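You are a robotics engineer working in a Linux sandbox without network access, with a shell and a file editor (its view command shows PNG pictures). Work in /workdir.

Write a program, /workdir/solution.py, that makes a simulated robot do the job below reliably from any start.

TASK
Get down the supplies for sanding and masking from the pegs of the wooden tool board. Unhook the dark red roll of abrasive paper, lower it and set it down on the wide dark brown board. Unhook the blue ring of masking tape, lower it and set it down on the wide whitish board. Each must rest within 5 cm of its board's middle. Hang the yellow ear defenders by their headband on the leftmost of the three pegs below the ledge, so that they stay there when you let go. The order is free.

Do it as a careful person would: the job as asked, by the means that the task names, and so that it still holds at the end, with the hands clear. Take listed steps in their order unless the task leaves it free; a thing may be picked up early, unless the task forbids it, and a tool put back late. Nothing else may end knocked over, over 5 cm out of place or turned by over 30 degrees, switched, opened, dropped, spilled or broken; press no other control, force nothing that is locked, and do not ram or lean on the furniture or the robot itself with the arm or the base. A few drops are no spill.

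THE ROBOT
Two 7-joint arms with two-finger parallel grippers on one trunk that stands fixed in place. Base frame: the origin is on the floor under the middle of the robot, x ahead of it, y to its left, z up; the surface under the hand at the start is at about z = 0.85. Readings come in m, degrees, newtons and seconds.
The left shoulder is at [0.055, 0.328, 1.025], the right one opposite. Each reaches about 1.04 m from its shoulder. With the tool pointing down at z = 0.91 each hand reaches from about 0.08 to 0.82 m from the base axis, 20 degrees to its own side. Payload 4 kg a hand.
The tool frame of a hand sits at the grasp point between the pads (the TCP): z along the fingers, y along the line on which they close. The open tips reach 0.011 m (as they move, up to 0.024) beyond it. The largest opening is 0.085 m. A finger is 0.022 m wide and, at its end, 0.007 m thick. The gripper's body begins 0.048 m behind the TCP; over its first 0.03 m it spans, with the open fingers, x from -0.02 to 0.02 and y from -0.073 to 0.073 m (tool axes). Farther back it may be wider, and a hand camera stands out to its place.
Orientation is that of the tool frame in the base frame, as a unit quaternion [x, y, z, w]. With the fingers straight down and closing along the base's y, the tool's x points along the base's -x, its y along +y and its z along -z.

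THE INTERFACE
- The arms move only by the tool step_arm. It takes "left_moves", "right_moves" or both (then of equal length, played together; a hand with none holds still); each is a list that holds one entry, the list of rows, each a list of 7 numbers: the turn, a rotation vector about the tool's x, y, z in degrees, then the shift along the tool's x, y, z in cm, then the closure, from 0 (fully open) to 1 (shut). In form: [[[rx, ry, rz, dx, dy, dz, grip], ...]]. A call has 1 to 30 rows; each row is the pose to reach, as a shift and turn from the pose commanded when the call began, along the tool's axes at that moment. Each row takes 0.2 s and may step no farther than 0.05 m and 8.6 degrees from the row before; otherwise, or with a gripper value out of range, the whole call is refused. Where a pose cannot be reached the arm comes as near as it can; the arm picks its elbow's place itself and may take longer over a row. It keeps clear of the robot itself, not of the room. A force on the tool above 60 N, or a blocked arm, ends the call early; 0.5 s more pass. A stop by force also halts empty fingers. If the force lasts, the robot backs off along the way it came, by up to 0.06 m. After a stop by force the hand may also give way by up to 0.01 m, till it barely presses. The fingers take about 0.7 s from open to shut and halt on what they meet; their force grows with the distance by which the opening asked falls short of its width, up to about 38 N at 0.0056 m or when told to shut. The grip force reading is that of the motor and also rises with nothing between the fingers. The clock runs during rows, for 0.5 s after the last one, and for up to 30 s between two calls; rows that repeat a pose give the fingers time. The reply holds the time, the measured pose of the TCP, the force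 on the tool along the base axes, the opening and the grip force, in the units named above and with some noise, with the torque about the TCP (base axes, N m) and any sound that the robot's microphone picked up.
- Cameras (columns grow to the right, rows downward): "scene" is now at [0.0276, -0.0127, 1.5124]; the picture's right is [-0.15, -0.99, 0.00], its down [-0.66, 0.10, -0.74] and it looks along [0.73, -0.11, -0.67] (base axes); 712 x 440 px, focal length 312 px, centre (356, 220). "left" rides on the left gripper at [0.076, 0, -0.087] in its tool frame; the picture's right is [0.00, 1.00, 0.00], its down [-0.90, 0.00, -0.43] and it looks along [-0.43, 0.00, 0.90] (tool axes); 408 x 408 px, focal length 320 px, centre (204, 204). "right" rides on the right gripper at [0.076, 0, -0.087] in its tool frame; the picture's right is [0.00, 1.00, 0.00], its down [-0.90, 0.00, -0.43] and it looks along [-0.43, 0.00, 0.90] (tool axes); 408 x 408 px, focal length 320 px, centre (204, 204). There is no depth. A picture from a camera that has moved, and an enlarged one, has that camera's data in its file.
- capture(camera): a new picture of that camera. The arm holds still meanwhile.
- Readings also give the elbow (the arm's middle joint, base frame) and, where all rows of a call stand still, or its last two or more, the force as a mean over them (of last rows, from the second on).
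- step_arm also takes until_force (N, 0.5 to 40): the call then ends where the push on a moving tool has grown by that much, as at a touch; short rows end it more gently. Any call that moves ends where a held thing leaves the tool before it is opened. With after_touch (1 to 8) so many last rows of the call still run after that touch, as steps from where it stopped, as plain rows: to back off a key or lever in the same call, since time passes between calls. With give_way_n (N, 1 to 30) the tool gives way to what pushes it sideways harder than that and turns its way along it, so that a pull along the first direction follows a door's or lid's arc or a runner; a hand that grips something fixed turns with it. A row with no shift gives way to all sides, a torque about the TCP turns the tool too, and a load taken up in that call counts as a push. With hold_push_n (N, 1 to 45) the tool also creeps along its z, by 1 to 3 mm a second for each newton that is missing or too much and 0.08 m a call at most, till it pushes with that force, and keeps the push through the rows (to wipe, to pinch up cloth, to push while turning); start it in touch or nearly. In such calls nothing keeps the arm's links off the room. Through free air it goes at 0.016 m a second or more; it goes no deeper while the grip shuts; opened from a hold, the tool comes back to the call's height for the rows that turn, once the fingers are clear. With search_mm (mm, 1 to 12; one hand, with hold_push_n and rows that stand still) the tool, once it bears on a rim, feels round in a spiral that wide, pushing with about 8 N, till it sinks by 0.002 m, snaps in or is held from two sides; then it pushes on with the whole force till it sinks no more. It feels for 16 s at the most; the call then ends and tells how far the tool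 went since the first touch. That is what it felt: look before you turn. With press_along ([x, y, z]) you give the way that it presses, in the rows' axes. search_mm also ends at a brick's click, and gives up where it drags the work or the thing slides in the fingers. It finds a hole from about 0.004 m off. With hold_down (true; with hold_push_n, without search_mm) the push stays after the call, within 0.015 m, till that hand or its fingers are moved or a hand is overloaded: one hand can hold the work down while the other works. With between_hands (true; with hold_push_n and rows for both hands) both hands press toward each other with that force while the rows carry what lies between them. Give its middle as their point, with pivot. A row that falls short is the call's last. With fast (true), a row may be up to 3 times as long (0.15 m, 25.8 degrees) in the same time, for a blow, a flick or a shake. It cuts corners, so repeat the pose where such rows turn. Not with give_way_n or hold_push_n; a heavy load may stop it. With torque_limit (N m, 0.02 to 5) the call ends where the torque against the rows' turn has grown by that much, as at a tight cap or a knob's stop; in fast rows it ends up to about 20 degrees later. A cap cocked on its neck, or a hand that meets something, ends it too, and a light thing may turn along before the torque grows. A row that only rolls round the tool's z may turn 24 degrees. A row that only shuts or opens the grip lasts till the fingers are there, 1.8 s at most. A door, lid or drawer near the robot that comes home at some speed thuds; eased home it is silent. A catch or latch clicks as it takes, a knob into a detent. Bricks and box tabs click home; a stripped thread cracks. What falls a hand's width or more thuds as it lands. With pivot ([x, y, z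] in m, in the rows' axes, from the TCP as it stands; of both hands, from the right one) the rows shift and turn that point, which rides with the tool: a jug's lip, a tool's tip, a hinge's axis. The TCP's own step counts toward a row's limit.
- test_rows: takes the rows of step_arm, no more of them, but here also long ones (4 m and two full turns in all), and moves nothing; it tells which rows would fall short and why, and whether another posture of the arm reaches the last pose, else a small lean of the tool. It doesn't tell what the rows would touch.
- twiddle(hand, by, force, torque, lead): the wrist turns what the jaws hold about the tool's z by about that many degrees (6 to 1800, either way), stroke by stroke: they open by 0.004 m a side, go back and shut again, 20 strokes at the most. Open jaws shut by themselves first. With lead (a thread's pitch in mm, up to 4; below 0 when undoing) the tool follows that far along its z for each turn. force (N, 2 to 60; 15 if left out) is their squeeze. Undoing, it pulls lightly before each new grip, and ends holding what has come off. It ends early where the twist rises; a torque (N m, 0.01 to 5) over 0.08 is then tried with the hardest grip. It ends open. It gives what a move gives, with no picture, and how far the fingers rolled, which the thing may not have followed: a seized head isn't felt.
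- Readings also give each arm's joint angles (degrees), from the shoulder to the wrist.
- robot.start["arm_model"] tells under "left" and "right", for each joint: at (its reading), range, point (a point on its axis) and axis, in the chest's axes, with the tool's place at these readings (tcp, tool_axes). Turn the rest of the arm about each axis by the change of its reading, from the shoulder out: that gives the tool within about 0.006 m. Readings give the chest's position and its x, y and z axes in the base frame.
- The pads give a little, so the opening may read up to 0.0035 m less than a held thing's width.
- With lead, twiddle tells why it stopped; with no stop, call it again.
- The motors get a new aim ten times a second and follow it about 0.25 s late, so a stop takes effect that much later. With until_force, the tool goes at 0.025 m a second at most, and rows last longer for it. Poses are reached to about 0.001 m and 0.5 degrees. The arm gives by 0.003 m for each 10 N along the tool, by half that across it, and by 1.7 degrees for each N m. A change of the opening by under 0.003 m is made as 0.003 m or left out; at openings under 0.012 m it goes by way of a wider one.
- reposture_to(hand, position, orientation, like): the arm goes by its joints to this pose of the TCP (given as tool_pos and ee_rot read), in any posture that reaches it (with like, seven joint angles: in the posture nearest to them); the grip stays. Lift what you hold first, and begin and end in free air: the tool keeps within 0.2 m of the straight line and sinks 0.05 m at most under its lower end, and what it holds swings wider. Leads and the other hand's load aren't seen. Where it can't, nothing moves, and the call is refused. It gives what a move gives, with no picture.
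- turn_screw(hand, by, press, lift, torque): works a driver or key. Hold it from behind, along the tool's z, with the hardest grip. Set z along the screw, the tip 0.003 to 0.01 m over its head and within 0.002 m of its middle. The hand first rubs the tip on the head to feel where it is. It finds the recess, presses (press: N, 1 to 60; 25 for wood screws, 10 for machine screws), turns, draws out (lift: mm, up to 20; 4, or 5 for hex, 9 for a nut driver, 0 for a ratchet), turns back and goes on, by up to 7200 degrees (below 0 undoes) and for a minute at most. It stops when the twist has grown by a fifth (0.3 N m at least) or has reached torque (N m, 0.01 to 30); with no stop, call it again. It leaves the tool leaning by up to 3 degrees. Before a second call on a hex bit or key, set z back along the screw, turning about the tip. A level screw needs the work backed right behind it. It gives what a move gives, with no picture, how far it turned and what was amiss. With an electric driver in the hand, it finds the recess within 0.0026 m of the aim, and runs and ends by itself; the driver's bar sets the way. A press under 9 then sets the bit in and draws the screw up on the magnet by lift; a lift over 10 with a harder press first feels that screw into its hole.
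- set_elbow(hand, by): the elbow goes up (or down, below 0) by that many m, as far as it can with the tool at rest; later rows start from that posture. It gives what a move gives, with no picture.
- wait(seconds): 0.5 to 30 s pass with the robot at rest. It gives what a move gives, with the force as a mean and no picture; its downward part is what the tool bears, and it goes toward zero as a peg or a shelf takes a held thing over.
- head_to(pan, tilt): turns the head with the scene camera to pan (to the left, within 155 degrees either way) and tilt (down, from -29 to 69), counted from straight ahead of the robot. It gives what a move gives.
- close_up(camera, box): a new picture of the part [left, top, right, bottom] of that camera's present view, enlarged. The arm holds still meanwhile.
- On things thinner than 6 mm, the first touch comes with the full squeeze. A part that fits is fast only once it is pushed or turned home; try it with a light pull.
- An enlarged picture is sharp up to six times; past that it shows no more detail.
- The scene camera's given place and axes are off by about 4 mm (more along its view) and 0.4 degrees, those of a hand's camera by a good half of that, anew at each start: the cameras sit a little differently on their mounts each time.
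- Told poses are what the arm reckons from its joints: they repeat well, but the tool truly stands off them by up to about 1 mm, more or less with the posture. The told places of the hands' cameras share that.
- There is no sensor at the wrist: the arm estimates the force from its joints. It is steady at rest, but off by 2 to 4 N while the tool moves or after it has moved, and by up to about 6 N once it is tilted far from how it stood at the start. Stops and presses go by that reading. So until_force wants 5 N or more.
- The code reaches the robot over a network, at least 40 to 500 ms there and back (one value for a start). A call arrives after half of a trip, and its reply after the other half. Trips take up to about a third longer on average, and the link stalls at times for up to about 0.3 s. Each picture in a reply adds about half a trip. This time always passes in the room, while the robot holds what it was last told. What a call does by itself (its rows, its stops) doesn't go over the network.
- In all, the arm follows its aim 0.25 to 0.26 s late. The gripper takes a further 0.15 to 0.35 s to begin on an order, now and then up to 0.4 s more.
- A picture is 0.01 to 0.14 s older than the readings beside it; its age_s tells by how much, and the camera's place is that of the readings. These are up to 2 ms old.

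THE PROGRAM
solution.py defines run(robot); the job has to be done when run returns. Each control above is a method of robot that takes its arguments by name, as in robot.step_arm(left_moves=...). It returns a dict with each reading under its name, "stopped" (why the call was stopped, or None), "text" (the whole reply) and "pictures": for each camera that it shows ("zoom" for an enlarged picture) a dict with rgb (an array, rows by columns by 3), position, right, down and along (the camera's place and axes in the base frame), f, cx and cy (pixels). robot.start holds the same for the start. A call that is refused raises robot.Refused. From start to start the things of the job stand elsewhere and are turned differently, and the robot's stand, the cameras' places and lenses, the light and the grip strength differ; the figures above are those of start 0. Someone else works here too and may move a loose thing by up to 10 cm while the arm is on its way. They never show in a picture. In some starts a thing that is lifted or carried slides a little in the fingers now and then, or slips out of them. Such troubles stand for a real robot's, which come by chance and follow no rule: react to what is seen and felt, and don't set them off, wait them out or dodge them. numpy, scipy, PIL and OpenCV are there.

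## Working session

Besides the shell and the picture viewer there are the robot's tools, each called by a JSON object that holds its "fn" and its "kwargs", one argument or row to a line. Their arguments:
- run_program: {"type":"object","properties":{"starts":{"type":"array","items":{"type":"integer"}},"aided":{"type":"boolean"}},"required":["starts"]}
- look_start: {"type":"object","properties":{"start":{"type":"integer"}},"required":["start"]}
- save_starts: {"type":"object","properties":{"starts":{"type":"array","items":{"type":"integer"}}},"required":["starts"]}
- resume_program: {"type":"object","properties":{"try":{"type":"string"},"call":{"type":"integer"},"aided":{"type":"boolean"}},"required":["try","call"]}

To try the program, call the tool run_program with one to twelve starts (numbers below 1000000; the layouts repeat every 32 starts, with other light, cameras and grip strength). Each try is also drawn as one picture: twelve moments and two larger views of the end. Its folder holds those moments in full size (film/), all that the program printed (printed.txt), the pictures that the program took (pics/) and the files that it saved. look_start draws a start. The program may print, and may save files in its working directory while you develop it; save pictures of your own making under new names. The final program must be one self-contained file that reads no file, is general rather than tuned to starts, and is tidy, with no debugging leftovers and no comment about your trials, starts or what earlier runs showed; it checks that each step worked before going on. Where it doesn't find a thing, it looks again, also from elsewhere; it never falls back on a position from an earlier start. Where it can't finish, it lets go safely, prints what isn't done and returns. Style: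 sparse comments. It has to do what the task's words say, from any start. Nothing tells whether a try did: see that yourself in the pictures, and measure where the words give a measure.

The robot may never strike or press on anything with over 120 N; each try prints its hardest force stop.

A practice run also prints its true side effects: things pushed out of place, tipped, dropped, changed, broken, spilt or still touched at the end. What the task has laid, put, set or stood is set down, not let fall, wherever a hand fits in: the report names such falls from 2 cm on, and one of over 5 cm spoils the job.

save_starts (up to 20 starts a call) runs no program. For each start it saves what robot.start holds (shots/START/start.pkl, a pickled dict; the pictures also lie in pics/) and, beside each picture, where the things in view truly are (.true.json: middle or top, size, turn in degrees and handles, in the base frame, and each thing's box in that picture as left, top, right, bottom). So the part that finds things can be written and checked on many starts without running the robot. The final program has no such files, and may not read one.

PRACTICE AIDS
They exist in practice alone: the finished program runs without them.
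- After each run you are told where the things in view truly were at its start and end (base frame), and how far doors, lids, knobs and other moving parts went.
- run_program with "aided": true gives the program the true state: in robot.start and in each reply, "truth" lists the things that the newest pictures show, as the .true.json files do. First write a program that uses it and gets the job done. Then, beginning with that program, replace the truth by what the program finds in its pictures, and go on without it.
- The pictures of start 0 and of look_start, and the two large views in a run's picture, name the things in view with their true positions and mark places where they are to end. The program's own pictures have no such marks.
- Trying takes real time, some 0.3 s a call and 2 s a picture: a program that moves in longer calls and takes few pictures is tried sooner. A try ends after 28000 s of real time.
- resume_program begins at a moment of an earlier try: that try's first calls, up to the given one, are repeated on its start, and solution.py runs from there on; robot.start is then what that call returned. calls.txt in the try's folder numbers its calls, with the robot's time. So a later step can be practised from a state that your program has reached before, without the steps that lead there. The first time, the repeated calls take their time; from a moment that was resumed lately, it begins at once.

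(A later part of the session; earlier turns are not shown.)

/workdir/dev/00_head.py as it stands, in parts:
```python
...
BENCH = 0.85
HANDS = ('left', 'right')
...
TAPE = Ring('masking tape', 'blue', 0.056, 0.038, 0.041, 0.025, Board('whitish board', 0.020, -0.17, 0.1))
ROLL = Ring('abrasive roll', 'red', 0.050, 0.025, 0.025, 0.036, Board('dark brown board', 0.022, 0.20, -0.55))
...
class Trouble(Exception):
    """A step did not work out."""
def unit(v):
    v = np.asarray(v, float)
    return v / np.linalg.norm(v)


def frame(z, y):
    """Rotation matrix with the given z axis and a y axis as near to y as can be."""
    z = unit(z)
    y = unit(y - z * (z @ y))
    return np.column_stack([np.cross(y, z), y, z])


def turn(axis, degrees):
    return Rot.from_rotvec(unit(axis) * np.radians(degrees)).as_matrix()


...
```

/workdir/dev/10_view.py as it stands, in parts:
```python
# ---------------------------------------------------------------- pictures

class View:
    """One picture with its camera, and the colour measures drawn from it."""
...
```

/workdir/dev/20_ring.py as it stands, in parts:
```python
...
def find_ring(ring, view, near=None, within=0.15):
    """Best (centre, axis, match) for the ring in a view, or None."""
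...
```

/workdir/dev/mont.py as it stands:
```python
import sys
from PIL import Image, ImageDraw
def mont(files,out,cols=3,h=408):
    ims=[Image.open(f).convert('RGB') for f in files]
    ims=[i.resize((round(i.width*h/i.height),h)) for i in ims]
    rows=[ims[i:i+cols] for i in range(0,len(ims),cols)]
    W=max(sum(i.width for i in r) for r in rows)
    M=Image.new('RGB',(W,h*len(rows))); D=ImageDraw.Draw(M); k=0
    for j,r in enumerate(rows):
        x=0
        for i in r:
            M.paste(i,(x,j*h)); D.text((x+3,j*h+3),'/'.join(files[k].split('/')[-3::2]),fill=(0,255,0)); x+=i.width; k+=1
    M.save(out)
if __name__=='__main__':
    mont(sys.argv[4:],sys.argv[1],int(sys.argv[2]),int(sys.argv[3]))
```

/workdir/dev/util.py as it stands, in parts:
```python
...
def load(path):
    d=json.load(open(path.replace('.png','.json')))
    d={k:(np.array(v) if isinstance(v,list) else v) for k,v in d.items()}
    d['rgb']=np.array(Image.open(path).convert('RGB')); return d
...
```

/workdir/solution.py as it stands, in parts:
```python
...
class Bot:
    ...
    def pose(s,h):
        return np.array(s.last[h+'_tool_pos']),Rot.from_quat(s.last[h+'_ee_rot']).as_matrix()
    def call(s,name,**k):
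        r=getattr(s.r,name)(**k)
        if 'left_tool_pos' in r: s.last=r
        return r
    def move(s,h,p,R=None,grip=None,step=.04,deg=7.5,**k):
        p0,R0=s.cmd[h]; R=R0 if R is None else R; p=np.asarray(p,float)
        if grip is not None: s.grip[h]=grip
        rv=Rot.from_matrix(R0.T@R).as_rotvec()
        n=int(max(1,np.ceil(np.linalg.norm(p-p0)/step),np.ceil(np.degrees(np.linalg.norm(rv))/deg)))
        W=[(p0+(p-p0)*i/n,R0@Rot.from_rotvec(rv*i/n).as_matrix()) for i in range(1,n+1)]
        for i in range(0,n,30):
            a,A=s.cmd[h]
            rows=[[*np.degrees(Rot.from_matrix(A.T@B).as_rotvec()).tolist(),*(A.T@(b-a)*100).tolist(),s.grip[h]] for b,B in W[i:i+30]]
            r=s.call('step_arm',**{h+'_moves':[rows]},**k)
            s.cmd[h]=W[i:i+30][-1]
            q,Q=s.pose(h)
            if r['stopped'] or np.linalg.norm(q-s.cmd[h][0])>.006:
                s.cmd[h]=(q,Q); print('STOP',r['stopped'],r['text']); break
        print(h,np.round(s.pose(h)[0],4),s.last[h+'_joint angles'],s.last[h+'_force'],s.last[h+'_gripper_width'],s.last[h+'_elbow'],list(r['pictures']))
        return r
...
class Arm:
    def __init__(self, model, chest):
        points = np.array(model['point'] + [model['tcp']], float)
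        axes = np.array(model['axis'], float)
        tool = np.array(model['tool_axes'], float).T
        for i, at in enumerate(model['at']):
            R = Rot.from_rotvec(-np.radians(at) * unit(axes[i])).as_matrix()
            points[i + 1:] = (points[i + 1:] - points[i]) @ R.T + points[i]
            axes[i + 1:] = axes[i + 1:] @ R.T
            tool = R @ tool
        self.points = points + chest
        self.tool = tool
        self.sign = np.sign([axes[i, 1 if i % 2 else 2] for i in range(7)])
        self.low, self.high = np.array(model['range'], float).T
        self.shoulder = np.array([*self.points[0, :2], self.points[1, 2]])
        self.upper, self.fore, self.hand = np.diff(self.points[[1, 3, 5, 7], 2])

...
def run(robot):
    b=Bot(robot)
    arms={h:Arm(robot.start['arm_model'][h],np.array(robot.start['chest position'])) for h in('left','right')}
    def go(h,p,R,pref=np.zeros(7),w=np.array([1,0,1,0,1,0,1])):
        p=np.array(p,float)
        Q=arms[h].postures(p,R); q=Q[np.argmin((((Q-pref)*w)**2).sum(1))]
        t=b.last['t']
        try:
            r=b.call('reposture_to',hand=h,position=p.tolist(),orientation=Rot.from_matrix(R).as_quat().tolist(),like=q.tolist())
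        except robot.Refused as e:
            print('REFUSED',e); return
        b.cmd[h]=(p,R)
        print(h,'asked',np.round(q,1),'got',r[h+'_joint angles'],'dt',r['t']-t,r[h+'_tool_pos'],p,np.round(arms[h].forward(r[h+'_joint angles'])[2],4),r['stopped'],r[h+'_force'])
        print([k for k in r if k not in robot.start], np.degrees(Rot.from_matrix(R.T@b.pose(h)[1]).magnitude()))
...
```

```bash
cd /workdir; cat > dev/50_arm.py <<'EOF'
# ---------------------------------------------------------------- arms

def rot_z(a):
    c, s, o, i = np.cos(a), np.sin(a), np.zeros_like(a), np.ones_like(a)
    return np.moveaxis(np.array([[c, -s, o], [s, c, o], [o, o, i]]), (0, 1), (-2, -1))


def rot_y(a):
    c, s, o, i = np.cos(a), np.sin(a), np.zeros_like(a), np.ones_like(a)
    return np.moveaxis(np.array([[c, o, s], [o, i, o], [-s, o, c]]), (0, 1), (-2, -1))


def euler_zyz(R, flip):
    return (np.arctan2(flip * R[:, 1, 2], flip * R[:, 0, 2]), flip * np.arccos(np.clip(R[:, 2, 2], -1, 1)),
            np.arctan2(flip * R[:, 2, 1], -flip * R[:, 2, 0]))


class Arm:
    """Kinematics of one arm, worked out from the robot's own model of it."""

    def __init__(self, model, chest):
        points = np.array(model['point'] + [model['tcp']], float)
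        axes = np.array(model['axis'], float)
        self.tool = np.array(model['tool_axes'], float).T
        for i, at in enumerate(model['at']):
            R = turn(axes[i], -at)
            points[i + 1:] = (points[i + 1:] - points[i]) @ R.T + points[i]
            axes[i + 1:] = axes[i + 1:] @ R.T
            self.tool = R @ self.tool
        self.points = points + chest
        self.sign = np.sign([axes[i, 1 if i % 2 else 2] for i in range(7)])
        self.low, self.high = np.array(model['range'], float).T
        self.shoulder = np.array([*self.points[0, :2], self.points[1, 2]])
        self.upper, self.fore, self.hand = np.diff(self.points[[1, 3, 5, 7], 2])

    def forward(self, q):
        """Elbow, wrist, TCP and tool axes for each row of joint angles."""
        a = np.radians(np.atleast_2d(q)) * self.sign
        R, p, places = np.eye(3), self.points[0], []
        for i in range(7):
            R = R @ (rot_y if i % 2 else rot_z)(a[:, i])
            p = p + R @ (self.points[i + 1] - self.points[i])
            places.append(p)
        return places[2], places[4], places[6], R @ self.tool

    def postures(self, p, R):
        """Joint angles that reach a pose, for a sweep of elbow places."""
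        line = p - self.hand * R[:, 2] - self.shoulder
        d = np.linalg.norm(line)
        if not 0.2 < d < self.upper + self.fore - 0.01:
            return np.zeros((0, 7))
        n = line / d
        up = unit(Z - n * n[2])
        swivel = np.radians(np.arange(-70, 71, 5.0))
        along = (d * d + self.upper ** 2 - self.fore ** 2) / (2 * d)
        out = np.outer(np.cos(swivel), up) + np.outer(np.sin(swivel), np.cross(n, up))
        elbow = n * along + out * np.sqrt(self.upper ** 2 - along ** 2)
        u, f = elbow / self.upper, (line - elbow) / self.fore
        y = np.cross(u, f)
        y /= np.linalg.norm(y, axis=1, keepdims=True)
        upper = np.stack([np.cross(y, u), y, u], -1)
        bend = np.arccos(np.clip((u * f).sum(1), -1, 1))
        wrist = np.swapaxes(upper @ rot_y(bend), 1, 2) @ R @ self.tool.T
        q = np.degrees(np.concatenate([np.column_stack([*euler_zyz(upper, a), bend, *euler_zyz(wrist, b)])
                                       for a in (1, -1) for b in (1, -1)])) * self.sign
        return q[((q > self.low + 4) & (q < self.high - 4)).all(1)]

    def strain(self, q):
        """Low for an elbow-up posture far from the joints' ends and from a stretched arm."""
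        room = np.minimum(q - self.low, self.high - q)
        return (((q / [110, 400, 55, 1e3, 90, 300, 200]) ** 2).sum(-1) + np.exp(-(room - 4) / 9).sum(-1) * 2
                + (np.maximum(60 - q[..., 3], 0) / 30) ** 2 + 0.4 * np.exp(-(q[..., 5] / 15) ** 2))

    def effort(self, p, R):
        q = self.postures(p, R)
        return self.strain(q).min() if len(q) else np.inf


EOF
cat > dev/60_body.py <<'EOF'
# ---------------------------------------------------------------- moving

# Balls (x, y, z, radius) in the tool frame that cover fingers, gripper, camera and wrist.
HAND_BALLS = np.array([[0, 0.03, 0, 0.025], [0, -0.03, 0, 0.025], [0, 0.045, -0.055, 0.03], [0, -0.045, -0.055, 0.03],
                       [0.076, 0, -0.09, 0.025], [0, 0, -0.11, 0.05], [0.04, 0, -0.16, 0.06], [0, 0, -0.22, 0.05]])


class Body:
    """The robot's controls, with paths that keep clear of the room."""

    def __init__(self, robot):
        self.robot = robot
        self.now = robot.start
        chest = np.array(robot.start['chest position'])
        self.arms = {h: Arm(robot.start['arm_model'][h], chest) for h in HANDS}
        self.closure = dict.fromkeys(HANDS, 0.0)
        self.load = dict.fromkeys(HANDS)
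        self.peg = None

    def call(self, control, **args):
        reply = getattr(self.robot, control)(**args)
        if 'left_tool_pos' in reply:
            self.now = reply
        return reply

    def pose(self, hand):
        return np.array(self.now[hand + '_tool_pos']), Rot.from_quat(self.now[hand + '_ee_rot']).as_matrix()

    def joints(self, hand):
        return np.array(self.now[hand + '_joint angles'], float)

    def width(self, hand):
        return self.now[hand + '_gripper_width']

    def balls(self, hand, q, load=True):
        """Centres (postures, balls, 3) and radii of balls that cover the arm and what it holds."""
        arm = self.arms[hand]
        elbow, wrist, tcp, R = arm.forward(q)
        t = np.linspace(0, 1, 5)[:, None]
        upper = arm.shoulder + (elbow - arm.shoulder)[:, None] * t[:-1]
        fore = elbow[:, None] + (wrist - elbow)[:, None] * t
        tool = HAND_BALLS if self.load[hand] is None or not load else np.vstack([HAND_BALLS, self.load[hand]])
        centres = np.concatenate([upper, fore, tcp[:, None] + tool[:, :3] @ np.swapaxes(R, 1, 2)], 1)
        return centres, np.concatenate([[0.07] * 5, [0.06] * 4, tool[:, 3]])

    def clearance(self, hand, q):
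        """Least distance of each posture from the bench with its things, the tool board and the other arm."""
        centres, radii = self.balls(hand, q)
        x, y, z = np.moveaxis(centres, -1, 0)
        gaps = [np.maximum(z - BENCH - 0.07, 0.16 - x)]
        if self.peg is not None:
            ahead, left, up = np.moveaxis(centres - self.peg, -1, 0)
            gaps += [-0.03 - ahead,
                     np.maximum(-0.1 - ahead, z - BENCH - 0.2),
                     np.maximum(-0.42 - ahead, 0.33 - left)]
        other = HANDS[1 - HANDS.index(hand)]
        others, sizes = self.balls(other, self.joints(other))
        gaps.append((np.linalg.norm(centres[:, :, None] - others[0], axis=-1) - sizes).min(-1))
        return (np.min(gaps, 0) - radii)[:, 1:].min(1)

    def passable(self, hand, a, b):
        """Whether the straight joint path is clear, or at least never tighter than at its ends."""
        gaps = self.clearance(hand, np.linspace(a, b, 25))
        ramp = np.minimum(np.linspace(gaps[0], gaps[0] + 0.08, 25), np.linspace(gaps[-1] + 0.08, gaps[-1], 25))
        return bool((gaps >= np.minimum(ramp, 0.025) - 0.01).all())

    def best_postures(self, hand, p, R, after, count=4):
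        arm = self.arms[hand]
        q = arm.postures(p, R)
        if not len(q):
            return q
        cost = arm.strain(q) + np.abs(q - after).max(1) / 150 + 30 * np.maximum(0.02 - self.clearance(hand, q), 0)
        return q[np.argsort(cost)[:count]]

    def routes(self, hand, p, R):
        """Lists of (position, axes, joints) that lead to a pose, the simplest first."""
        q0, (p0, R0) = self.joints(hand), self.pose(hand)
        goals = self.best_postures(hand, p, R, q0, 8)[::2]
        for goal in goals:
            if self.passable(hand, q0, goal):
                yield [(p, R, goal)]
        inward = -np.sign(self.arms[hand].shoulder[1]) * Y
        for goal, size, way, share in product(goals[:2], (0.06, 0.14), (Z, Z - X, -X, inward, inward + Z - X),
                                              (0.5, 0.15, 0.85)):
            middle = q0 + (goal - q0) * share
            _, _, (pm,), (Rm,) = self.arms[hand].forward(middle)
            pm = pm + size * way
            for q in self.best_postures(hand, pm, Rm, middle, 1):
                if (self.clearance(hand, q)[0] > 0.015 and self.passable(hand, q0, q)
                        and self.passable(hand, q, goal)):
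                    yield [(pm, Rm, q), (p, R, goal)]

    def go(self, hand, p, R):
        """Travel through free air by the joints."""
        for _, route in zip(range(8), self.routes(hand, p, R)):
            try:
                for pw, Rw, q in route:
                    reply = self.call('reposture_to', hand=hand, position=pw.tolist(),
                                      orientation=Rot.from_matrix(Rw).as_quat().tolist(), like=q.tolist())
                    log('go', hand, pw, 'q', np.round(q), 'got', self.joints(hand), 'F', reply[hand + '_force'], 'w', self.width(hand), 't', reply['t'], reply['stopped'])  #D
                    self.check_load(hand)
                    if reply['stopped']:
                        raise Trouble(f"the {hand} arm was stopped: {reply['stopped']}")
                return
            except self.robot.Refused:
                log('refused', sys.exc_info()[1])  #D
                if np.abs(self.joints(hand) - route[0][2]).max() < 10:
                    break
        raise Trouble(f'the {hand} arm finds no clear way')

    def slide(self, hand, p, R=None, opening=None, step=0.025, touch=None):
        """Move along a straight line. Tells whether a touch or stop ended it."""
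        if opening is not None:
            self.closure[hand] = float(np.clip(1 - opening / 0.085, 0, 1))
        p0, R0 = self.pose(hand)
        shift = R0.T @ (p - p0)
        spin = np.zeros(3) if R is None else np.degrees(Rot.from_matrix(R0.T @ R).as_rotvec())
        n = int(np.clip(np.ceil(max(np.linalg.norm(shift) / step, np.linalg.norm(spin) / 5)), 2, 30))
        rows = [[*(spin * s).tolist(), *(shift * s * 100).tolist(), self.closure[hand]]
                for s in np.arange(1, n + 1) / n]
        guard = {'until_force': touch} if touch else {}
        reply = self.call('step_arm', **{hand + '_moves': [rows]}, **guard)
        log('slide', hand, p, 'at', self.pose(hand)[0], 'F', reply[hand + '_force'], 'M', reply[hand + '_moment'], 'w', self.width(hand), 't', reply['t'], reply['stopped'], {k: v for k, v in reply.items() if k not in self.robot.start and 'allow' not in k and k != 'truth'})  #D
        self.check_load(hand)
        if not reply['stopped'] and np.linalg.norm(self.pose(hand)[0] - p) > 0.012:
            raise Trouble(f'the {hand} arm falls short')
        return bool(reply['stopped'])

    def grip(self, hand, opening):
        self.closure[hand] = float(np.clip(1 - opening / 0.085, 0, 1))
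        reply = self.call('step_arm', **{hand + '_moves': [[[0] * 6 + [self.closure[hand]]] * 3]})
        log('grip', hand, opening, self.width(hand), reply[hand + '_finger_force'], reply[hand + '_force'], reply['stopped'])  #D
        return self.width(hand)

    def check_load(self, hand):
        if self.load[hand] is not None and self.width(hand) < 0.0015:
            self.load[hand] = None
            raise Trouble('it slipped out of the fingers')

    def park(self, hand):
        p = self.arms[hand].shoulder * [0, 1.35, 0] + [0.27, 0, BENCH + 0.33]
        if np.linalg.norm(self.pose(hand)[0] - p) > 0.02:
            self.go(hand, p, frame(-Z, -Y))

    def look(self, camera, box=None):
        if box is None:
            view = View(self.call('capture', camera=camera)['pictures'][camera])
        else:
            view = View(self.call('close_up', camera=camera, box=box)['pictures']['zoom'])
        return view


EOF
cat > dev/aided.py <<'EOF'
def truth(b,name):
    for t in b.call('capture',camera='scene')['truth']:
        if t['name']==name: return t
def tr(b,name):
    for t in b.now['truth']:
        if t['name']==name: return t
def ring_job(b,ring,tname,bname):
    c,a,m=find_ring(ring,b.look('scene'))
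    T=truth(b,tname); c=np.array(T['centre']); B=truth(b,bname)
    a=a*np.sign(a[0])
    if b.peg is None: b.peg=c+[0,0,.033]
    inner=np.sqrt(ring.inner**2-.011**2); mid=(ring.outer+inner)/2; wall=ring.outer-inner
    bc=np.array(B['centre']); bc[2]=BENCH+ring.board.height; L=turn(Z,B['yaw'])@X
    opts=[]
    for h,s,e in product(HANDS,(1,-1),(1,-1)):
        R=frame(a,-Y); R2=frame(-Z,e*L)
        opts.append((b.arms[h].effort(c+s*mid*R[:,1],R)+b.arms[h].effort(bc+s*mid*R2[:,1]+.03*Z,R2),h,s,e))
    cost,h,s,e=min(opts); log(sorted(opts))
    R=frame(a,-Y)
    b.go(h,c-a*.15,R)
    v1=b.look(h); c,a,m=find_ring(ring,v1,c); a=a*np.sign(a[0]); log(c,a,m)
    R=frame(a,-Y)
    b.slide(h,c+s*mid*R[:,1]-a*.08,R,opening=wall+.018)
    v2=b.look(h); c,a,m=find_ring(ring,v2,c); a=a*np.sign(a[0]); log(c,a,m)
    R=frame(a,-Y)
    g=c+s*mid*R[:,1]+a*(min(ring.width-.005,.028)-ring.width/2-.023)
    b.slide(h,g-a*.04,R)
    b.slide(h,g,R,touch=8)
    b.look(h)
    b.grip(h,0); b.look(h); log(tr(b,tname))
    b.load[h]=np.array([[0,-s*mid,.015,ring.outer]])
    b.slide(h,g+Z*.008,step=.004)
    b.slide(h,g+[-.09,0,.015],step=.012)
    log(b.call('wait',seconds=.5)[h+'_force']); b.look(h); log(tr(b,tname))
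    R2=frame(-Z,e*L); p2=bc+s*mid*R2[:,1]
    b.go(h,p2+Z*.15,R2)
    log(b.call('wait',seconds=.5)[h+'_force']); b.look(h); b.look('scene'); log(tr(b,tname))
    B=truth(b,bname); bc[:2]=B['centre'][:2];p2=bc+s*mid*R2[:,1]
    b.slide(h,p2+Z*.05,R2); b.look(h)
    b.slide(h,p2+Z*.015,R2,touch=6,step=.004)
    b.look(h); log(tr(b,tname))
    b.load[h]=None
    b.grip(h,wall+.018)
    b.slide(h,b.pose(h)[0]+Z*.05,step=.015);b.look(h)
    b.slide(h,bc+Z*.16,opening=.085);b.look(h); log(tr(b,tname),tr(b,bname))
    b.park(h)

def ear_job(b):
    def obj(T):
        Ry=turn(Z,T['yaw'])@turn(X,-11)
        o=np.array(T['centre'])+turn(Z,T['yaw'])@Y*.04; o[2]=BENCH+.027
        return o,Ry
    o,E=obj(truth(b,'ear defenders'))
    peg=b.peg
    H=frame(-X,Z); ho=peg+[.028,0,.005-.05]
    opts=[]
    def grasp(s):
        rad=turn(Z,-s*40)@Y
        G=frame(-Z,rad)
        if G[:,0]@(Y-rad)<0: G=frame(-Z,-rad)
        return rad*.053+Z*.010,G
    for h,s in product(HANDS,(1,-1)):
        g,G=grasp(s)
        opts.append((b.arms[h].effort(o+E@g,E@G)+b.arms[h].effort(ho+H@g,H@G),h,s))
    cost,h,s=min(opts); log(sorted(opts)); g,G=grasp(s)
    b.go(h,peg+[-.10,0.06,-.02],frame(X,-Y)); b.look(h)
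    b.slide(h,peg+[-.10,-0.06,-.02]); b.look(h)
    b.slide(h,peg+[-.06,-0.0,.02]); b.look(h)
    b.slide(h,peg+[-.12,-0.0,-.02])
    b.go(h,o+E@g+Z*.16,E@G); b.look(h)
    o,E=obj(truth(b,'ear defenders'))
    b.slide(h,o+E@g+Z*.08,E@G,opening=.04); b.look(h)
    o,E=obj(truth(b,'ear defenders'))
    b.slide(h,o+E@(g+Z*.05),E@G); b.look(h)
    b.slide(h,o+E@g,E@G,touch=8); b.look(h)
    b.grip(h,0); b.look(h); log(b.call('wait',seconds=.5)[h+'_force'],tr(b,'ear defenders'))
    b.load[h]=np.array([[*G.T@(np.array(x)-g),.055] for x in([.03,-.083,0],[-.03,-.083,0],[0,0,0])])
    b.slide(h,o+E@g+Z*.13,step=.012); b.look(h);b.look('scene'); log(b.call('wait',seconds=.5)[h+'_force'],tr(b,'ear defenders'))
    t=ho+H@g
    b.go(h,t+[-.13,0,.022],H@G); b.look(h); b.look('scene'); log(tr(b,'ear defenders'))
    b.slide(h,t+[-.07,0,.022],H@G); b.look(h)
    b.slide(h,t+[0,0,.022],H@G,touch=8); b.look(h)
    b.slide(h,t+[0,0,-.008],H@G,touch=5,step=.004); b.look(h); log(tr(b,'ear defenders'))
    b.load[h]=None
    b.grip(h,.024); b.look(h); log(tr(b,'ear defenders'))
    b.slide(h,b.pose(h)[0]-X*.06,step=.008); b.look(h)
    b.slide(h,peg+[-.16,0,-.05],frame(X,-Y),opening=.085); b.look(h); log(tr(b,'ear defenders'))
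    b.park(h); b.look('scene'); log(tr(b,'ear defenders'))

def run(robot):
    b=Body(robot)
    for h in HANDS: b.park(h)
    for f in (lambda:ring_job(b,TAPE,'masking tape','ash board'),lambda:ring_job(b,ROLL,'abrasive roll','walnut board'),lambda:ear_job(b)):
        try: f()
        except Trouble as e:
            log('TROUBLE',e)
            for h in HANDS:
                b.look(h); b.look('scene'); b.load[h]=None
            b.call('wait',seconds=2)
            for h in HANDS:
                b.slide(h,b.pose(h)[0]+[-.03,0,.03],opening=.085);b.park(h)
            b.look('scene')
EOF
cat > dev/dbg.py <<'EOF'
import sys  #D
np.set_printoptions(precision=4, suppress=True, linewidth=250, legacy='1.25')  #D
def log(*a): print(*a)  #D
EOF
cat dev/00_head.py dev/dbg.py dev/10_view.py dev/20_ring.py dev/50_arm.py dev/60_body.py dev/aided.py > solution.py; python3 -c "import solution"
```

```text
(no output)
```

{"fn": "run_program", "kwargs": {
  "starts": [0],
  "aided": true
}}

```text
start 0: the program ran to its end; ended at 170 s after 107 calls; force stops 0; side effects: none; picture: runs/005_start0/film.png
truly, at the start (base frame, m): abrasive roll middle [0.92, -0.25, 1.207], turned -78.0 degrees; walnut board middle [0.491, -0.449, 0.861], turned 93.0 degrees; masking tape middle [0.922, 0.0, 1.194], turned -103.0 degrees; ash board middle [0.521, -0.177, 0.86], turned -86.0 degrees; ear defenders middle [0.316, 0.128, 0.891], turned -11.0 degrees; left peg top [0.96, 0.0, 1.229], turned -90.0 degrees; walnut offcut middle [0.33, 0.32, 0.862], turned -90.0 degrees; walnut block middle [0.43, 0.38, 0.867], turned -96.0 degrees; drill guard middle [0.602, 0.502, 1.189], turned to 0.0 degrees (shut 0.0, open 100.0); ash offcut middle [0.265, 0.29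, 0.862], turned -60.0 degrees; drill chuck middle [0.65, 0.5, 1.192], turned to 0.0 degrees (shut 0.0, open 360.0); ash block middle [0.45, 0.52, 0.867], turned -82.0 degrees; left dowel middle [0.57, 0.2, 0.898], slid to 0.0 (shut 0.0, open 0.014); drill quill middle [0.65, 0.5, 1.284], slid to -0.0 (shut 0.0, open 0.06); dowelled rail middle [0.57, 0.13, 0.87], turned -90.0 degrees; drill feed lever middle [0.674, 0.422, 1.376], turned to -0.0 degrees (shut 0.0, open 100.0)
truly, at the end (base frame, m): abrasive roll middle [0.49, -0.449, 0.89], turned -99.0 degrees; walnut board middle [0.491, -0.449, 0.861], turned 93.0 degrees; masking tape middle [0.521, -0.177, 0.882], turned -73.0 degrees; ash board middle [0.521, -0.177, 0.86], turned -86.0 degrees; ear defenders middle [0.609, 0.159, 0.898], turned 169.0 degrees; left peg top [0.96, 0.0, 1.229], turned -90.0 degrees; drill guard middle [0.602, 0.502, 1.189], turned to 0.0 degrees (shut 0.0, open 100.0); walnut offcut middle [0.33, 0.32, 0.862], turned -90.0 degrees; ash offcut middle [0.265, 0.29, 0.862], turned -60.0 degrees; walnut block middle [0.43, 0.38, 0.867], turned -96.0 degrees; ash block middle [0.45, 0.52, 0.867], turned -82.0 degrees; drill chuck middle [0.65, 0.5, 1.192], turned to 0.0 degrees (shut 0.0, open 360.0); drill quill middle [0.65, 0.5, 1.284], slid to -0.0 (shut 0.0, open 0.06)
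truly, parts that move: drill guard turns from 0 (shut) to 100 (open) degrees: 0 at the start, 0 to 0 on the way, 0 at the end; drill chuck turns from 0 (shut) to 360 (open) degrees: 0 at the start, 0 to 0 on the way, 0 at the end; left dowel slides from 0 (shut) to 14 (open) mm: 0 at the start, 0 to 0 on the way, 0 at the end; drill quill slides from 0 (shut) to 60 (open) mm: -0 at the start, -0 to -0 on the way, -0 at the end; drill feed lever turns from 0 (shut) to 100 (open) degrees: -0 at the start, -0 to -0 on the way, -0 at the end; middle bench drawer slides from 0 (shut) to 360 (open) mm: 0 at the start, 0 to 0 on the way, 0 at the end; left bench drawer slides from 0 (shut) to 360 (open) mm: 0 at the start, 0 to 0 on the way, 0 at the end
99  1.2076] F [-0.8, 2.4, -1.5] M [0.07, -0.18, -0.33] w 0.0853 t 122.1 None {}
slide left [0.862 0.    1.247] at [ 0.8618 -0.0004  1.2475] F [-0.5, 2.2, -1.5] M [0.18, -0.13, -0.44] w 0.0853 t 124.1 None {}
slide left [0.802 0.    1.207] at [0.8013 0.0005 1.207 ] F [0.2, 1.6, -0.8] M [0.18, 0.05, -0.2] w 0.0853 t 125.8 None {}
go left [0.2982 0.2148 1.0391] q [ 13.  -6.  -0. 114. -12.  71. -38.] got [ 12.6  -5.9   0.1 114.4 -11.7  71.4 -37.6] F [1.1, 0.6, -0.1] w 0.0853 t 132.6 None
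slide left [0.2982 0.2148 0.9591] at [0.2975 0.2146 0.9587] F [1.4, 2.1, 0.9] M [-0.21, 0.24, 0.0] w 0.0401 t 135.4 None {}
slide left [0.3    0.2241 0.9282] at [0.301 0.224 0.928] F [-0.4, 1.6, 1.9] M [-0.12, -0.07, 0.04] w 0.0401 t 137.4 None {}
slide left [0.2982 0.2148 0.8791] at [0.2977 0.2143 0.8793] F [0.3, 2.0, 1.1] M [-0.16, 0.15, -0.07] w 0.0401 t 140.6 None {}
grip left 0 0.0112 38.0 [0.7, 1.6, 1.2] None
[0.8, 1.6, 1.3] {'name': 'ear defenders', 'centre': [0.312, 0.132, 0.891], 'size': [0.126, 0.191, 0.082], 'yaw': -12.0, 'tilt': 0, 'foot_top_z': [0.85, 0.932], 'handles': [[0.331, 0.219, 0.867]]}
slide left [0.2982 0.2148 1.0091] at [0.2974 0.2164 1.0086] F [-0.2, 2.4, -1.5] M [0.05, 0.04, -0.13] w 0.0204 t 147.7 None {}
[-0.3, 2.7, -1.0] {'name': 'ear defenders', 'centre': [0.309, 0.131, 1.011], 'size': [0.126, 0.191, 0.082], 'yaw': -12.0, 'tilt': 18, 'foot_top_z': [0.938, 1.083], 'handles': [[0.329, 0.221, 1.006]]}
refused it found no way there; nothing moved
refused it found no way there; nothing moved
go left [0.642  0.0244 1.1944] q [ 24.  13.  -0.  91. -21.  21.  19.] got [ 22.5  13.   -2.   90.6 -19.7  20.7  18. ] F [-0.9, 2.7, -4.0] w 0.0112 t 154.7 None
refused it found no way there; nothing moved
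TROUBLE the left arm finds no clear way
slide left [0.6123 0.0241 1.2236] at [0.6123 0.0244 1.225 ] F [-0.1, 2.1, -0.3] M [-0.13, 0.13, -0.35] w 0.0853 t 161.0 None {}
go left [0.4646 0.114  1.3458] q [ 13. -10. -12.  79.  -4.  61.   0.] got [15.5 -9.4 -9.7 78.7 -3.  61.7 -0.4] F [1.0, 2.3, 0.2] w 0.0853 t 163.9 None
go left [0.27   0.4455 1.18  ] q [-29. -10.  -0.  91.  -0.  99.  29.] got [-27.   -9.9   1.7  90.7   0.3  99.   28.6] F [-0.6, 1.4, 1.7] w 0.0853 t 166.7 None
slide right [ 0.2398 -0.4457  1.2099] at [ 0.2401 -0.4458  1.21  ] F [2.0, 0.1, -1.3] M [-0.12, 0.24, -0.07] w 0.0853 t 167.9 None {}
go right [ 0.27   -0.4455  1.18  ] q [-29. -10.   0.  91.  -0.  99.  29.] got [-26.5  -9.6   2.   90.6   0.3  99.2  28.5] F [1.3, 0.9, 0.4] w 0.0853 t 169.2 None
```

```bash
cd /workdir; cut -c1-260 runs/005_start0/printed.txt | head -42;  P=runs/005_start0/pics; python3 dev/mont.py tmp/b.png 7 240 $(ls $P/*_right.png $P/*_left.png| grep -v 000_ | sort)
```

```text
go left [0.27   0.4455 1.18  ] q [-11. -10.  13.  91.   2.  99.  25.] got [-13.1 -10.2  12.4  90.9   2.   99.2  25.6] F [2.0, 0.9, 0.0] w 0.0853 t 10.0 None
go right [ 0.27   -0.4455  1.18  ] q [-11. -10.  13.  91.   2.  99.  25.] got [-11.4 -10.5  13.4  91.    2.4  99.1  24.9] F [0.6, 0.8, -0.8] w 0.0853 t 19.6 None
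[(1.2195695794889654, 'right', 1, 1), (1.5184859222507614, 'left', -1, 1), (2.122613741698249, 'right', 1, -1), (2.1553498704691787, 'left', 1, -1), (inf, 'left', -1, -1), (inf, 'left', 1, 1), (inf, 'right', -1, -1), (inf, 'right', -1, 1)]
go right [0.7763 0.0165 1.2255] q [ 50.  38.  15.  65.  76.  42. -93.] got [ 49.9  37.9  14.6  65.1  76.1  41.9 -93.2] F [1.6, -1.0, -0.8] w 0.0853 t 27.8 None
[ 0.924  -0.0017  1.1954] [ 0.9623 -0.2304 -0.1447] 0.9434633027522936
slide right [ 0.8365 -0.0282  1.2085] at [ 0.8371 -0.029   1.2093] F [2.6, -2.7, -0.3] M [-0.01, -0.17, 0.28] w 0.0377 t 29.8 None {}
[ 0.9238 -0.0018  1.1955] [ 0.9637 -0.2303 -0.1348] 0.893888354186718
slide right [ 0.8597 -0.034   1.2045] at [ 0.8594 -0.0339  1.2032] F [1.7, -2.2, -1.2] M [-0.23, -0.26, 0.21] w 0.0377 t 31.5 None {}
slide right [ 0.8983 -0.0432  1.1991] at [ 0.8984 -0.0429  1.1991] F [-0.1, -4.9, -0.3] M [-0.03, -0.36, 0.83] w 0.0377 t 33.9 None {}
grip right 0 0.019 37.7 [0.5, -4.1, -0.8] None
{'name': 'masking tape', 'centre': [0.922, -0.001, 1.196], 'size': [0.112, 0.112, 0.025], 'yaw': -103.0, 'tilt': 83, 'foot_top_z': [1.133, 1.259]}
slide right [ 0.8983 -0.0432  1.2071] at [ 0.898  -0.0435  1.2071] F [0.2, -3.7, -3.6] M [-0.33, -0.57, 0.29] w 0.019 t 37.6 None {}
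slide right [ 0.8083 -0.0432  1.2141] at [ 0.8091 -0.0438  1.2142] F [2.2, -1.3, -2.1] M [-0.24, -0.35, 0.09] w 0.019 t 40.2 None {}
[2.1, -1.4, -2.0]
{'name': 'masking tape', 'centre': [0.833, -0.001, 1.211], 'size': [0.112, 0.112, 0.025], 'yaw': -102.0, 'tilt': 84, 'foot_top_z': [1.148, 1.273]}
go right [ 0.6465 -0.2491  1.1341] q [ 35.  24.  10.  77.  41.  65. -55.] got [ 33.8  23.3   9.4  77.5  41.3  65.  -55.1] F [3.3, 0.7, -2.2] w 0.0173 t 45.2 None
go right [ 0.5242 -0.2231  1.02  ] q [13. 24. -0. 80.  0. 75. -9.] got [12.2 24.  -0.9 80.7  0.4 75.  -9. ] F [0.8, 1.2, -3.0] w 0.0173 t 48.6 None
[0.9, 0.8, -2.6]
{'name': 'masking tape', 'centre': [0.521, -0.177, 1.006], 'size': [0.112, 0.112, 0.025], 'yaw': -73.0, 'tilt': 0, 'foot_top_z': [0.993, 1.018]}
slide right [ 0.5242 -0.2231  0.92  ] at [ 0.5245 -0.2231  0.9205] F [0.3, 0.9, -1.6] M [-0.17, -0.03, -0.01] w 0.0173 t 52.6 None {}
slide right [ 0.5242 -0.2231  0.885 ] at [ 0.5241 -0.2233  0.8963] F [0.8, 0.0, 0.9] M [-0.06, 0.08, -0.14] w 0.0173 t 55.5 stopped in row 9 (right hand): the force on the tool changed by as much as was asked; the commanded pose now lies on the row's line, as 
{'name': 'masking tape', 'centre': [0.521, -0.177, 0.883], 'size': [0.112, 0.112, 0.025], 'yaw': -73.0, 'tilt': 0, 'foot_top_z': [0.87, 0.895]}
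grip right 0.03762693304105358 0.0381 0.1 [0.8, 0.1, 0.7] None
slide right [ 0.5241 -0.2233  0.9463] at [ 0.5241 -0.223   0.9468] F [1.9, 1.7, 0.1] M [-0.23, 0.2, -0.1] w 0.0381 t 59.3 None {}
slide right [ 0.521 -0.177  1.03 ] at [ 0.5209 -0.1769  1.0304] F [1.2, -0.3, -1.9] M [-0.04, 0.01, -0.02] w 0.0847 t 61.2 None {}
{'name': 'masking tape', 'centre': [0.521, -0.177, 0.882], 'size': [0.112, 0.112, 0.025], 'yaw': -73.0, 'tilt': 0, 'foot_top_z': [0.87, 0.895]} {'name': 'ash board', 'centre': [0.521, -0.177, 0.86], 'size': [0.24, 0.11, 0.02], 'yaw': -86.0, 'tilt': 0, 'foot_to
go right [ 0.27   -0.4455  1.18  ] q [-11. -10.  13.  91.   2.  99.  25.] got [ -9.9 -10.7  14.7  91.1   2.6  99.1  24.7] F [2.7, 1.2, -2.6] w 0.0847 t 64.6 None
[(0.15177082300323064, 'right', -1, -1), (0.2310593013373861, 'right', 1, -1), (0.9502950444612207, 'right', -1, 1), (1.2859399269594198, 'right', 1, 1), (inf, 'left', -1, -1), (inf, 'left', -1, 1), (inf, 'left', 1, -1), (inf, 'left', 1, 1)]
go right [ 0.7717 -0.2718  1.2117] q [  2.  22.   0. 106.  11. -37.  -9.] got [  1.1  22.   -0.8 105.7  10.9 -36.2  -8.7] F [0.4, -3.8, -2.7] w 0.0847 t 73.9 None
[ 0.9236 -0.2512  1.208 ] [ 0.9729  0.2225 -0.0632] 0.8758175634429232
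slide right [ 0.8377 -0.2336  1.2135] at [ 0.8378 -0.235   1.2136] F [0.4, -3.0, -1.6] M [-0.08, -0.69, 0.18] w 0.0459 t 76.1 None {}
[ 0.9238 -0.2509  1.2078] [ 0.9752  0.2083 -0.0747] 0.8523922788399964
slide right [ 0.8645 -0.2266  1.2123] at [ 0.8641 -0.2259  1.2122] F [-0.1, -1.3, -1.4] M [-0.01, -0.65, -0.1] w 0.0459 t 77.8 None {}
slide right [ 0.9036 -0.2182  1.2094] at [ 0.9038 -0.2183  1.2098] F [1.2, -2.4, -1.7] M [-0.02, -0.65, 0.25] w 0.0459 t 80.1 None {}
grip right 0 0.0258 38.0 [0.9, -3.4, -1.8] None
{'name': 'abrasive roll', 'centre': [0.92, -0.251, 1.208], 'size': [0.1, 0.1, 0.036], 'yaw': -79.0, 'tilt': 87, 'foot_top_z': [1.148, 1.267]}
slide right [ 0.9036 -0.2182  1.2174] at [ 0.9035 -0.2186  1.2185] F [0.8, -2.8, -5.4] M [0.09, -0.72, 0.24] w 0.0258 t 84.2 None {}
slide right [ 0.8136 -0.2182  1.2244] at [ 0.8135 -0.2182  1.2239] F [1.1, -2.7, -2.3] M [-0.11, -0.41, 0.28] w 0.0258 t 86.6 None {}
[0.2, -2.4, -2.2]
{'name': 'abrasive roll', 'centre': [0.83, -0.251, 1.222], 'size': [0.1, 0.1, 0.036], 'yaw': -79.0, 'tilt': 87, 'foot_top_z': [1.162, 1.282]}
go right [ 0.6583 -0.3675  1.1231] q [-3. 12. -0. 94.  4. 31.  4.] got [-3.5 11.8 -0.9 94.4  4.1 30.7  3.9] F [-0.7, -1.7, -1.0] w 0.0258 t 92.1 None
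go right [ 0.4891 -0.4128  1.022 ] q [-11.  19.   0.  88.   0.  73.  14.] got [-10.9  18.8   0.2  88.2  -0.1  72.9  14.4] F [0.5, 1.4, -3.4] w 0.0258 t 95.2 None
```

View /workdir/tmp/b.png

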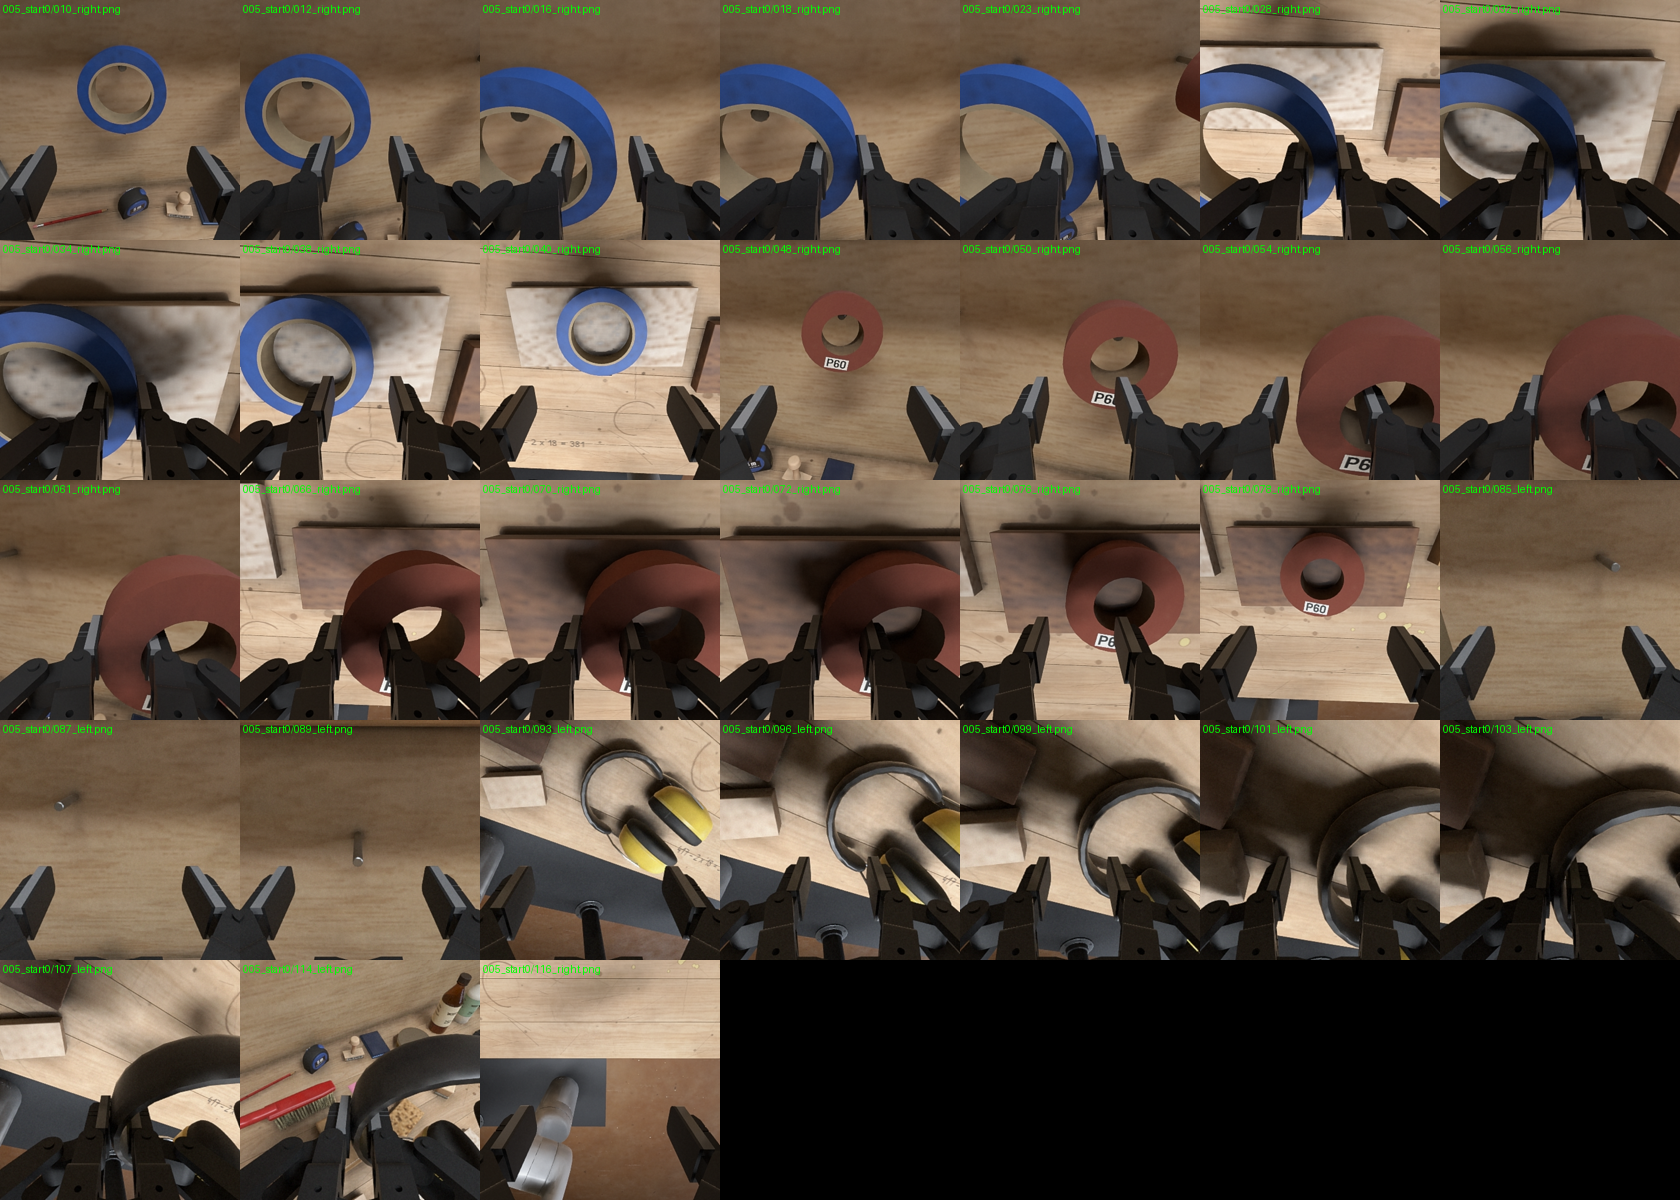

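```bash
cd /workdir; sed -n '50,58p' runs/005_start0/printed.txt | cut -c1-300; grep -n "stopped in row" runs/005_start0/printed.txt | head -1 | cut -c150-700; sed -n '88,107p' runs/005_start0/calls.txt | tr '\n' ';'; cat > /tmp/t.py <<'EOF'
import pickle
from solution import *
st=pickle.load(open('shots/0/start.pkl','rb'))
class R: start=st
b=Body(R); b.peg=np.array([.922,0,1.227])
H=frame(-X,Z); ho=b.peg+[.028,0,.005-.05]
for s in (1,-1):
    rad=turn(Z,-s*40)@Y
    G=frame(-Z,rad)
    if G[:,0]@(Y-rad)<0: G=frame(-Z,-rad)
    g=rad*.053+Z*.01
    p=ho+H@g+[-.13,0,.022]
    print(s,p,H@G)
    for q0 in ([12,-6,0,114,-12,71,-38],[22.5,13,-2,90.6,-19.7,20.7,18]):
      for q in b.best_postures('left',p,H@G,np.array(q0),8)[::2]:
        T=b.arms['left'].forward(np.linspace(q0,q,20))[2]; d=unit(T[-1]-T[0])
        print(q.round(),np.linalg.norm(np.cross(T-T[0],d),axis=1).max(),T[:,2].min())
EOF
PYTHONPATH=. python3 /tmp/t.py
```

```text
slide right [ 0.491 -0.449  1.032] at [ 0.4913 -0.4483  1.0317] F [-0.6, 1.3, -2.7] M [-0.28, -0.13, -0.02] w 0.0853 t 107.5 None {}
{'name': 'abrasive roll', 'centre': [0.49, -0.449, 0.89], 'size': [0.1, 0.1, 0.036], 'yaw': -99.0, 'tilt': 0, 'foot_top_z': [0.872, 0.908]} {'name': 'walnut board', 'centre': [0.491, -0.449, 0.861], 'size': [0.24, 0.11, 0.022], 'yaw': 93.0, 'tilt': 0, 'foot_top_z': [0.85, 0.872]}
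go right [ 0.27   -0.4455  1.18  ] q [-29. -10.   0.  91.  -0.  99.  29.] got [-27.   -9.9   1.8  90.7   0.2  99.1  28.6] F [1.1, 1.1, -1.2] w 0.0853 t 110.2 None
[(2.26669516195976, 'left', -1), (2.284456188867344, 'right', 1), (2.5697320843509424, 'right', -1), (2.5806663079045906, 'left', 1)]
go left [0.428  0.2697 1.1674] q [10. -4. -0. 90.  1. 77. -0.] got [ 6.4 -3.8 -3.7 90.3  1.2 77.   0.5] F [0.4, 1.5, 1.2] w 0.0853 t 113.0 None
go left [0.822 0.06  1.207] q [ 31.  37.   0.  82. -51. -42.  42.] got [ 31.7  36.9   1.9  82.6 -50.1 -40.6  40.8] F [0.2, 0.2, -0.4] w 0.0853 t 119.9 None
slide left [ 0.822 -0.06   1.207] at [ 0.8226 -0.0599  1.2076] F [-0.8, 2.4, -1.5] M [0.07, -0.18, -0.33] w 0.0853 t 122.1 None {}
slide left [0.862 0.    1.247] at [ 0.8618 -0.0004  1.2475] F [-0.5, 2.2, -1.5] M [0.18, -0.13, -0.44] w 0.0853 t 124.1 None {}
slide left [0.802 0.    1.207] at [0.8013 0.0005 1.207 ] F [0.2, 1.6, -0.8] M [0.18, 0.05, -0.2] w 0.0853 t 125.8 None {}
t hand): the force on the tool changed by as much as was asked; the commanded pose now lies on the row's line, as far along as the tool got {'stopped in row 9 (right hand)': "the force on the tool changed by as much as was asked; the commanded pose now lies on the row's line, as far along as the tool got"}
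88 144.7 s wait;89 147.7 s step_arm;90 148.0 s capture;91 148.4 s capture;92 149.8 s wait;93 154.7 s reposture_to;94 155.2 s capture;95 155.6 s capture;96 156.0 s capture;97 156.4 s capture;98 159.3 s wait;99 161.0 s step_arm;100 163.9 s reposture_to;101 166.7 s reposture_to;102 167.9 s step_arm;103 169.2 s reposture_to;104 169.5 s capture;Traceback (most recent call last):
  File "/tmp/t.py", line 2, in <module>
    from solution import *
  File "/workdir/solution.py", line 5, in <module>
    import cv2
ModuleNotFoundError: No module named 'cv2'
```

```bash
cd /workdir; echo $PYTHONPATH; sed -i '1i import sys; sys.path.insert(0,"/workdir")' /tmp/t.py; python3 /tmp/t.py
```

```text
1 [ 0.81   -0.0341  1.2446] [[ 0.      0.      1.    ]
 [ 0.766  -0.6428  0.    ]
 [ 0.6428  0.766   0.    ]]
[ 36.  41.  -7.  68. -66. -46.  14.] 0.05962687671082101 1.0426700312379968
[ 40.  41.  -0.  68. -69. -43.  12.] 0.05135371985524298 1.0426700312379968
[ 43.  41.   7.  68. -72. -40.  11.] 0.045753847384998464 1.0426700312379968
[ 47.  41.  14.  68. -74. -37.   9.] 0.042126731051407844 1.0426700312379968
[ 36.  41.  -7.  68. -66. -46.  14.] 0.05990858575556709 1.1930521803669907
[ 40.  41.  -0.  68. -69. -43.  12.] 0.051117158509309805 1.1930521803669907
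[ 43.  41.   7.  68. -72. -40.  11.] 0.041711514374075775 1.1930521803669907
[ 47.  41.  14.  68. -74. -37.   9.] 0.03159530920478598 1.1930521803669907
-1 [0.81   0.0341 1.2446] [[ 0.      0.      1.    ]
 [-0.766  -0.6428  0.    ]
 [ 0.6428 -0.766   0.    ]]
[ 34.  35.   0.  78. -60. -40. 102.] 0.06784271526776414 1.0426700312379968
[ 39.  35.   8.  78. -61. -37.  99.] 0.06248919034560863 1.0426700312379968
[ 43.  36.  16.  78. -62. -34.  97.] 0.05910284091269499 1.0426700312379968
[ 47.  37.  24.  78. -63. -31.  93.] 0.05818524513309034 1.0426700312379968
[ 34.  35.   0.  78. -60. -40. 102.] 0.051891740758949784 1.1930521803669907
[ 39.  35.   8.  78. -61. -37.  99.] 0.04297853798622479 1.1930521803669907
[ 43.  36.  16.  78. -62. -34.  97.] 0.033955111880623445 1.1930521803669907
[ 47.  37.  24.  78. -63. -31.  93.] 0.02611370366809323 1.1930521803669907
```

```bash
cd /workdir; P=runs/005_start0/pics; ls $P | grep png | tail -22 | tr '\n' ' '; sed -n '70,88p' runs/005_start0/calls.txt | tr '\n' ';'; python3 -c "
from PIL import Image
P='$P/'
M=Image.new('RGB',(1632,544))
for i,n in enumerate(['103_left','107_left']):
    M.paste(Image.open(P+n+'.png').point(lambda x:int(255*(x/255)**.55)).resize((544,544)),(i*544,0))
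M.paste(Image.open(P+'108_scene.png').crop((140,190,360,410)).resize((544,544)),(1088,0))
M.save('tmp/a.png')"
```

```text
070_right.png 072_right.png 076_right.png 078_right.png 081_scene.png 085_left.png 087_left.png 089_left.png 093_left.png 094_scene.png 096_left.png 097_scene.png 099_left.png 101_left.png 103_left.png 107_left.png 108_scene.png 114_left.png 115_scene.png 116_right.png 117_scene.png 125_scene.png 70 120.2 s capture;71 122.1 s step_arm;72 122.3 s capture;73 124.1 s step_arm;74 124.3 s capture;75 125.8 s step_arm;76 132.6 s reposture_to;77 132.8 s capture;78 133.2 s capture;79 135.4 s step_arm;80 135.7 s capture;81 136.1 s capture;82 137.4 s step_arm;83 137.7 s capture;84 140.6 s step_arm;85 140.9 s capture;86 143.0 s step_arm;87 143.3 s capture;88 144.7 s wait;
```

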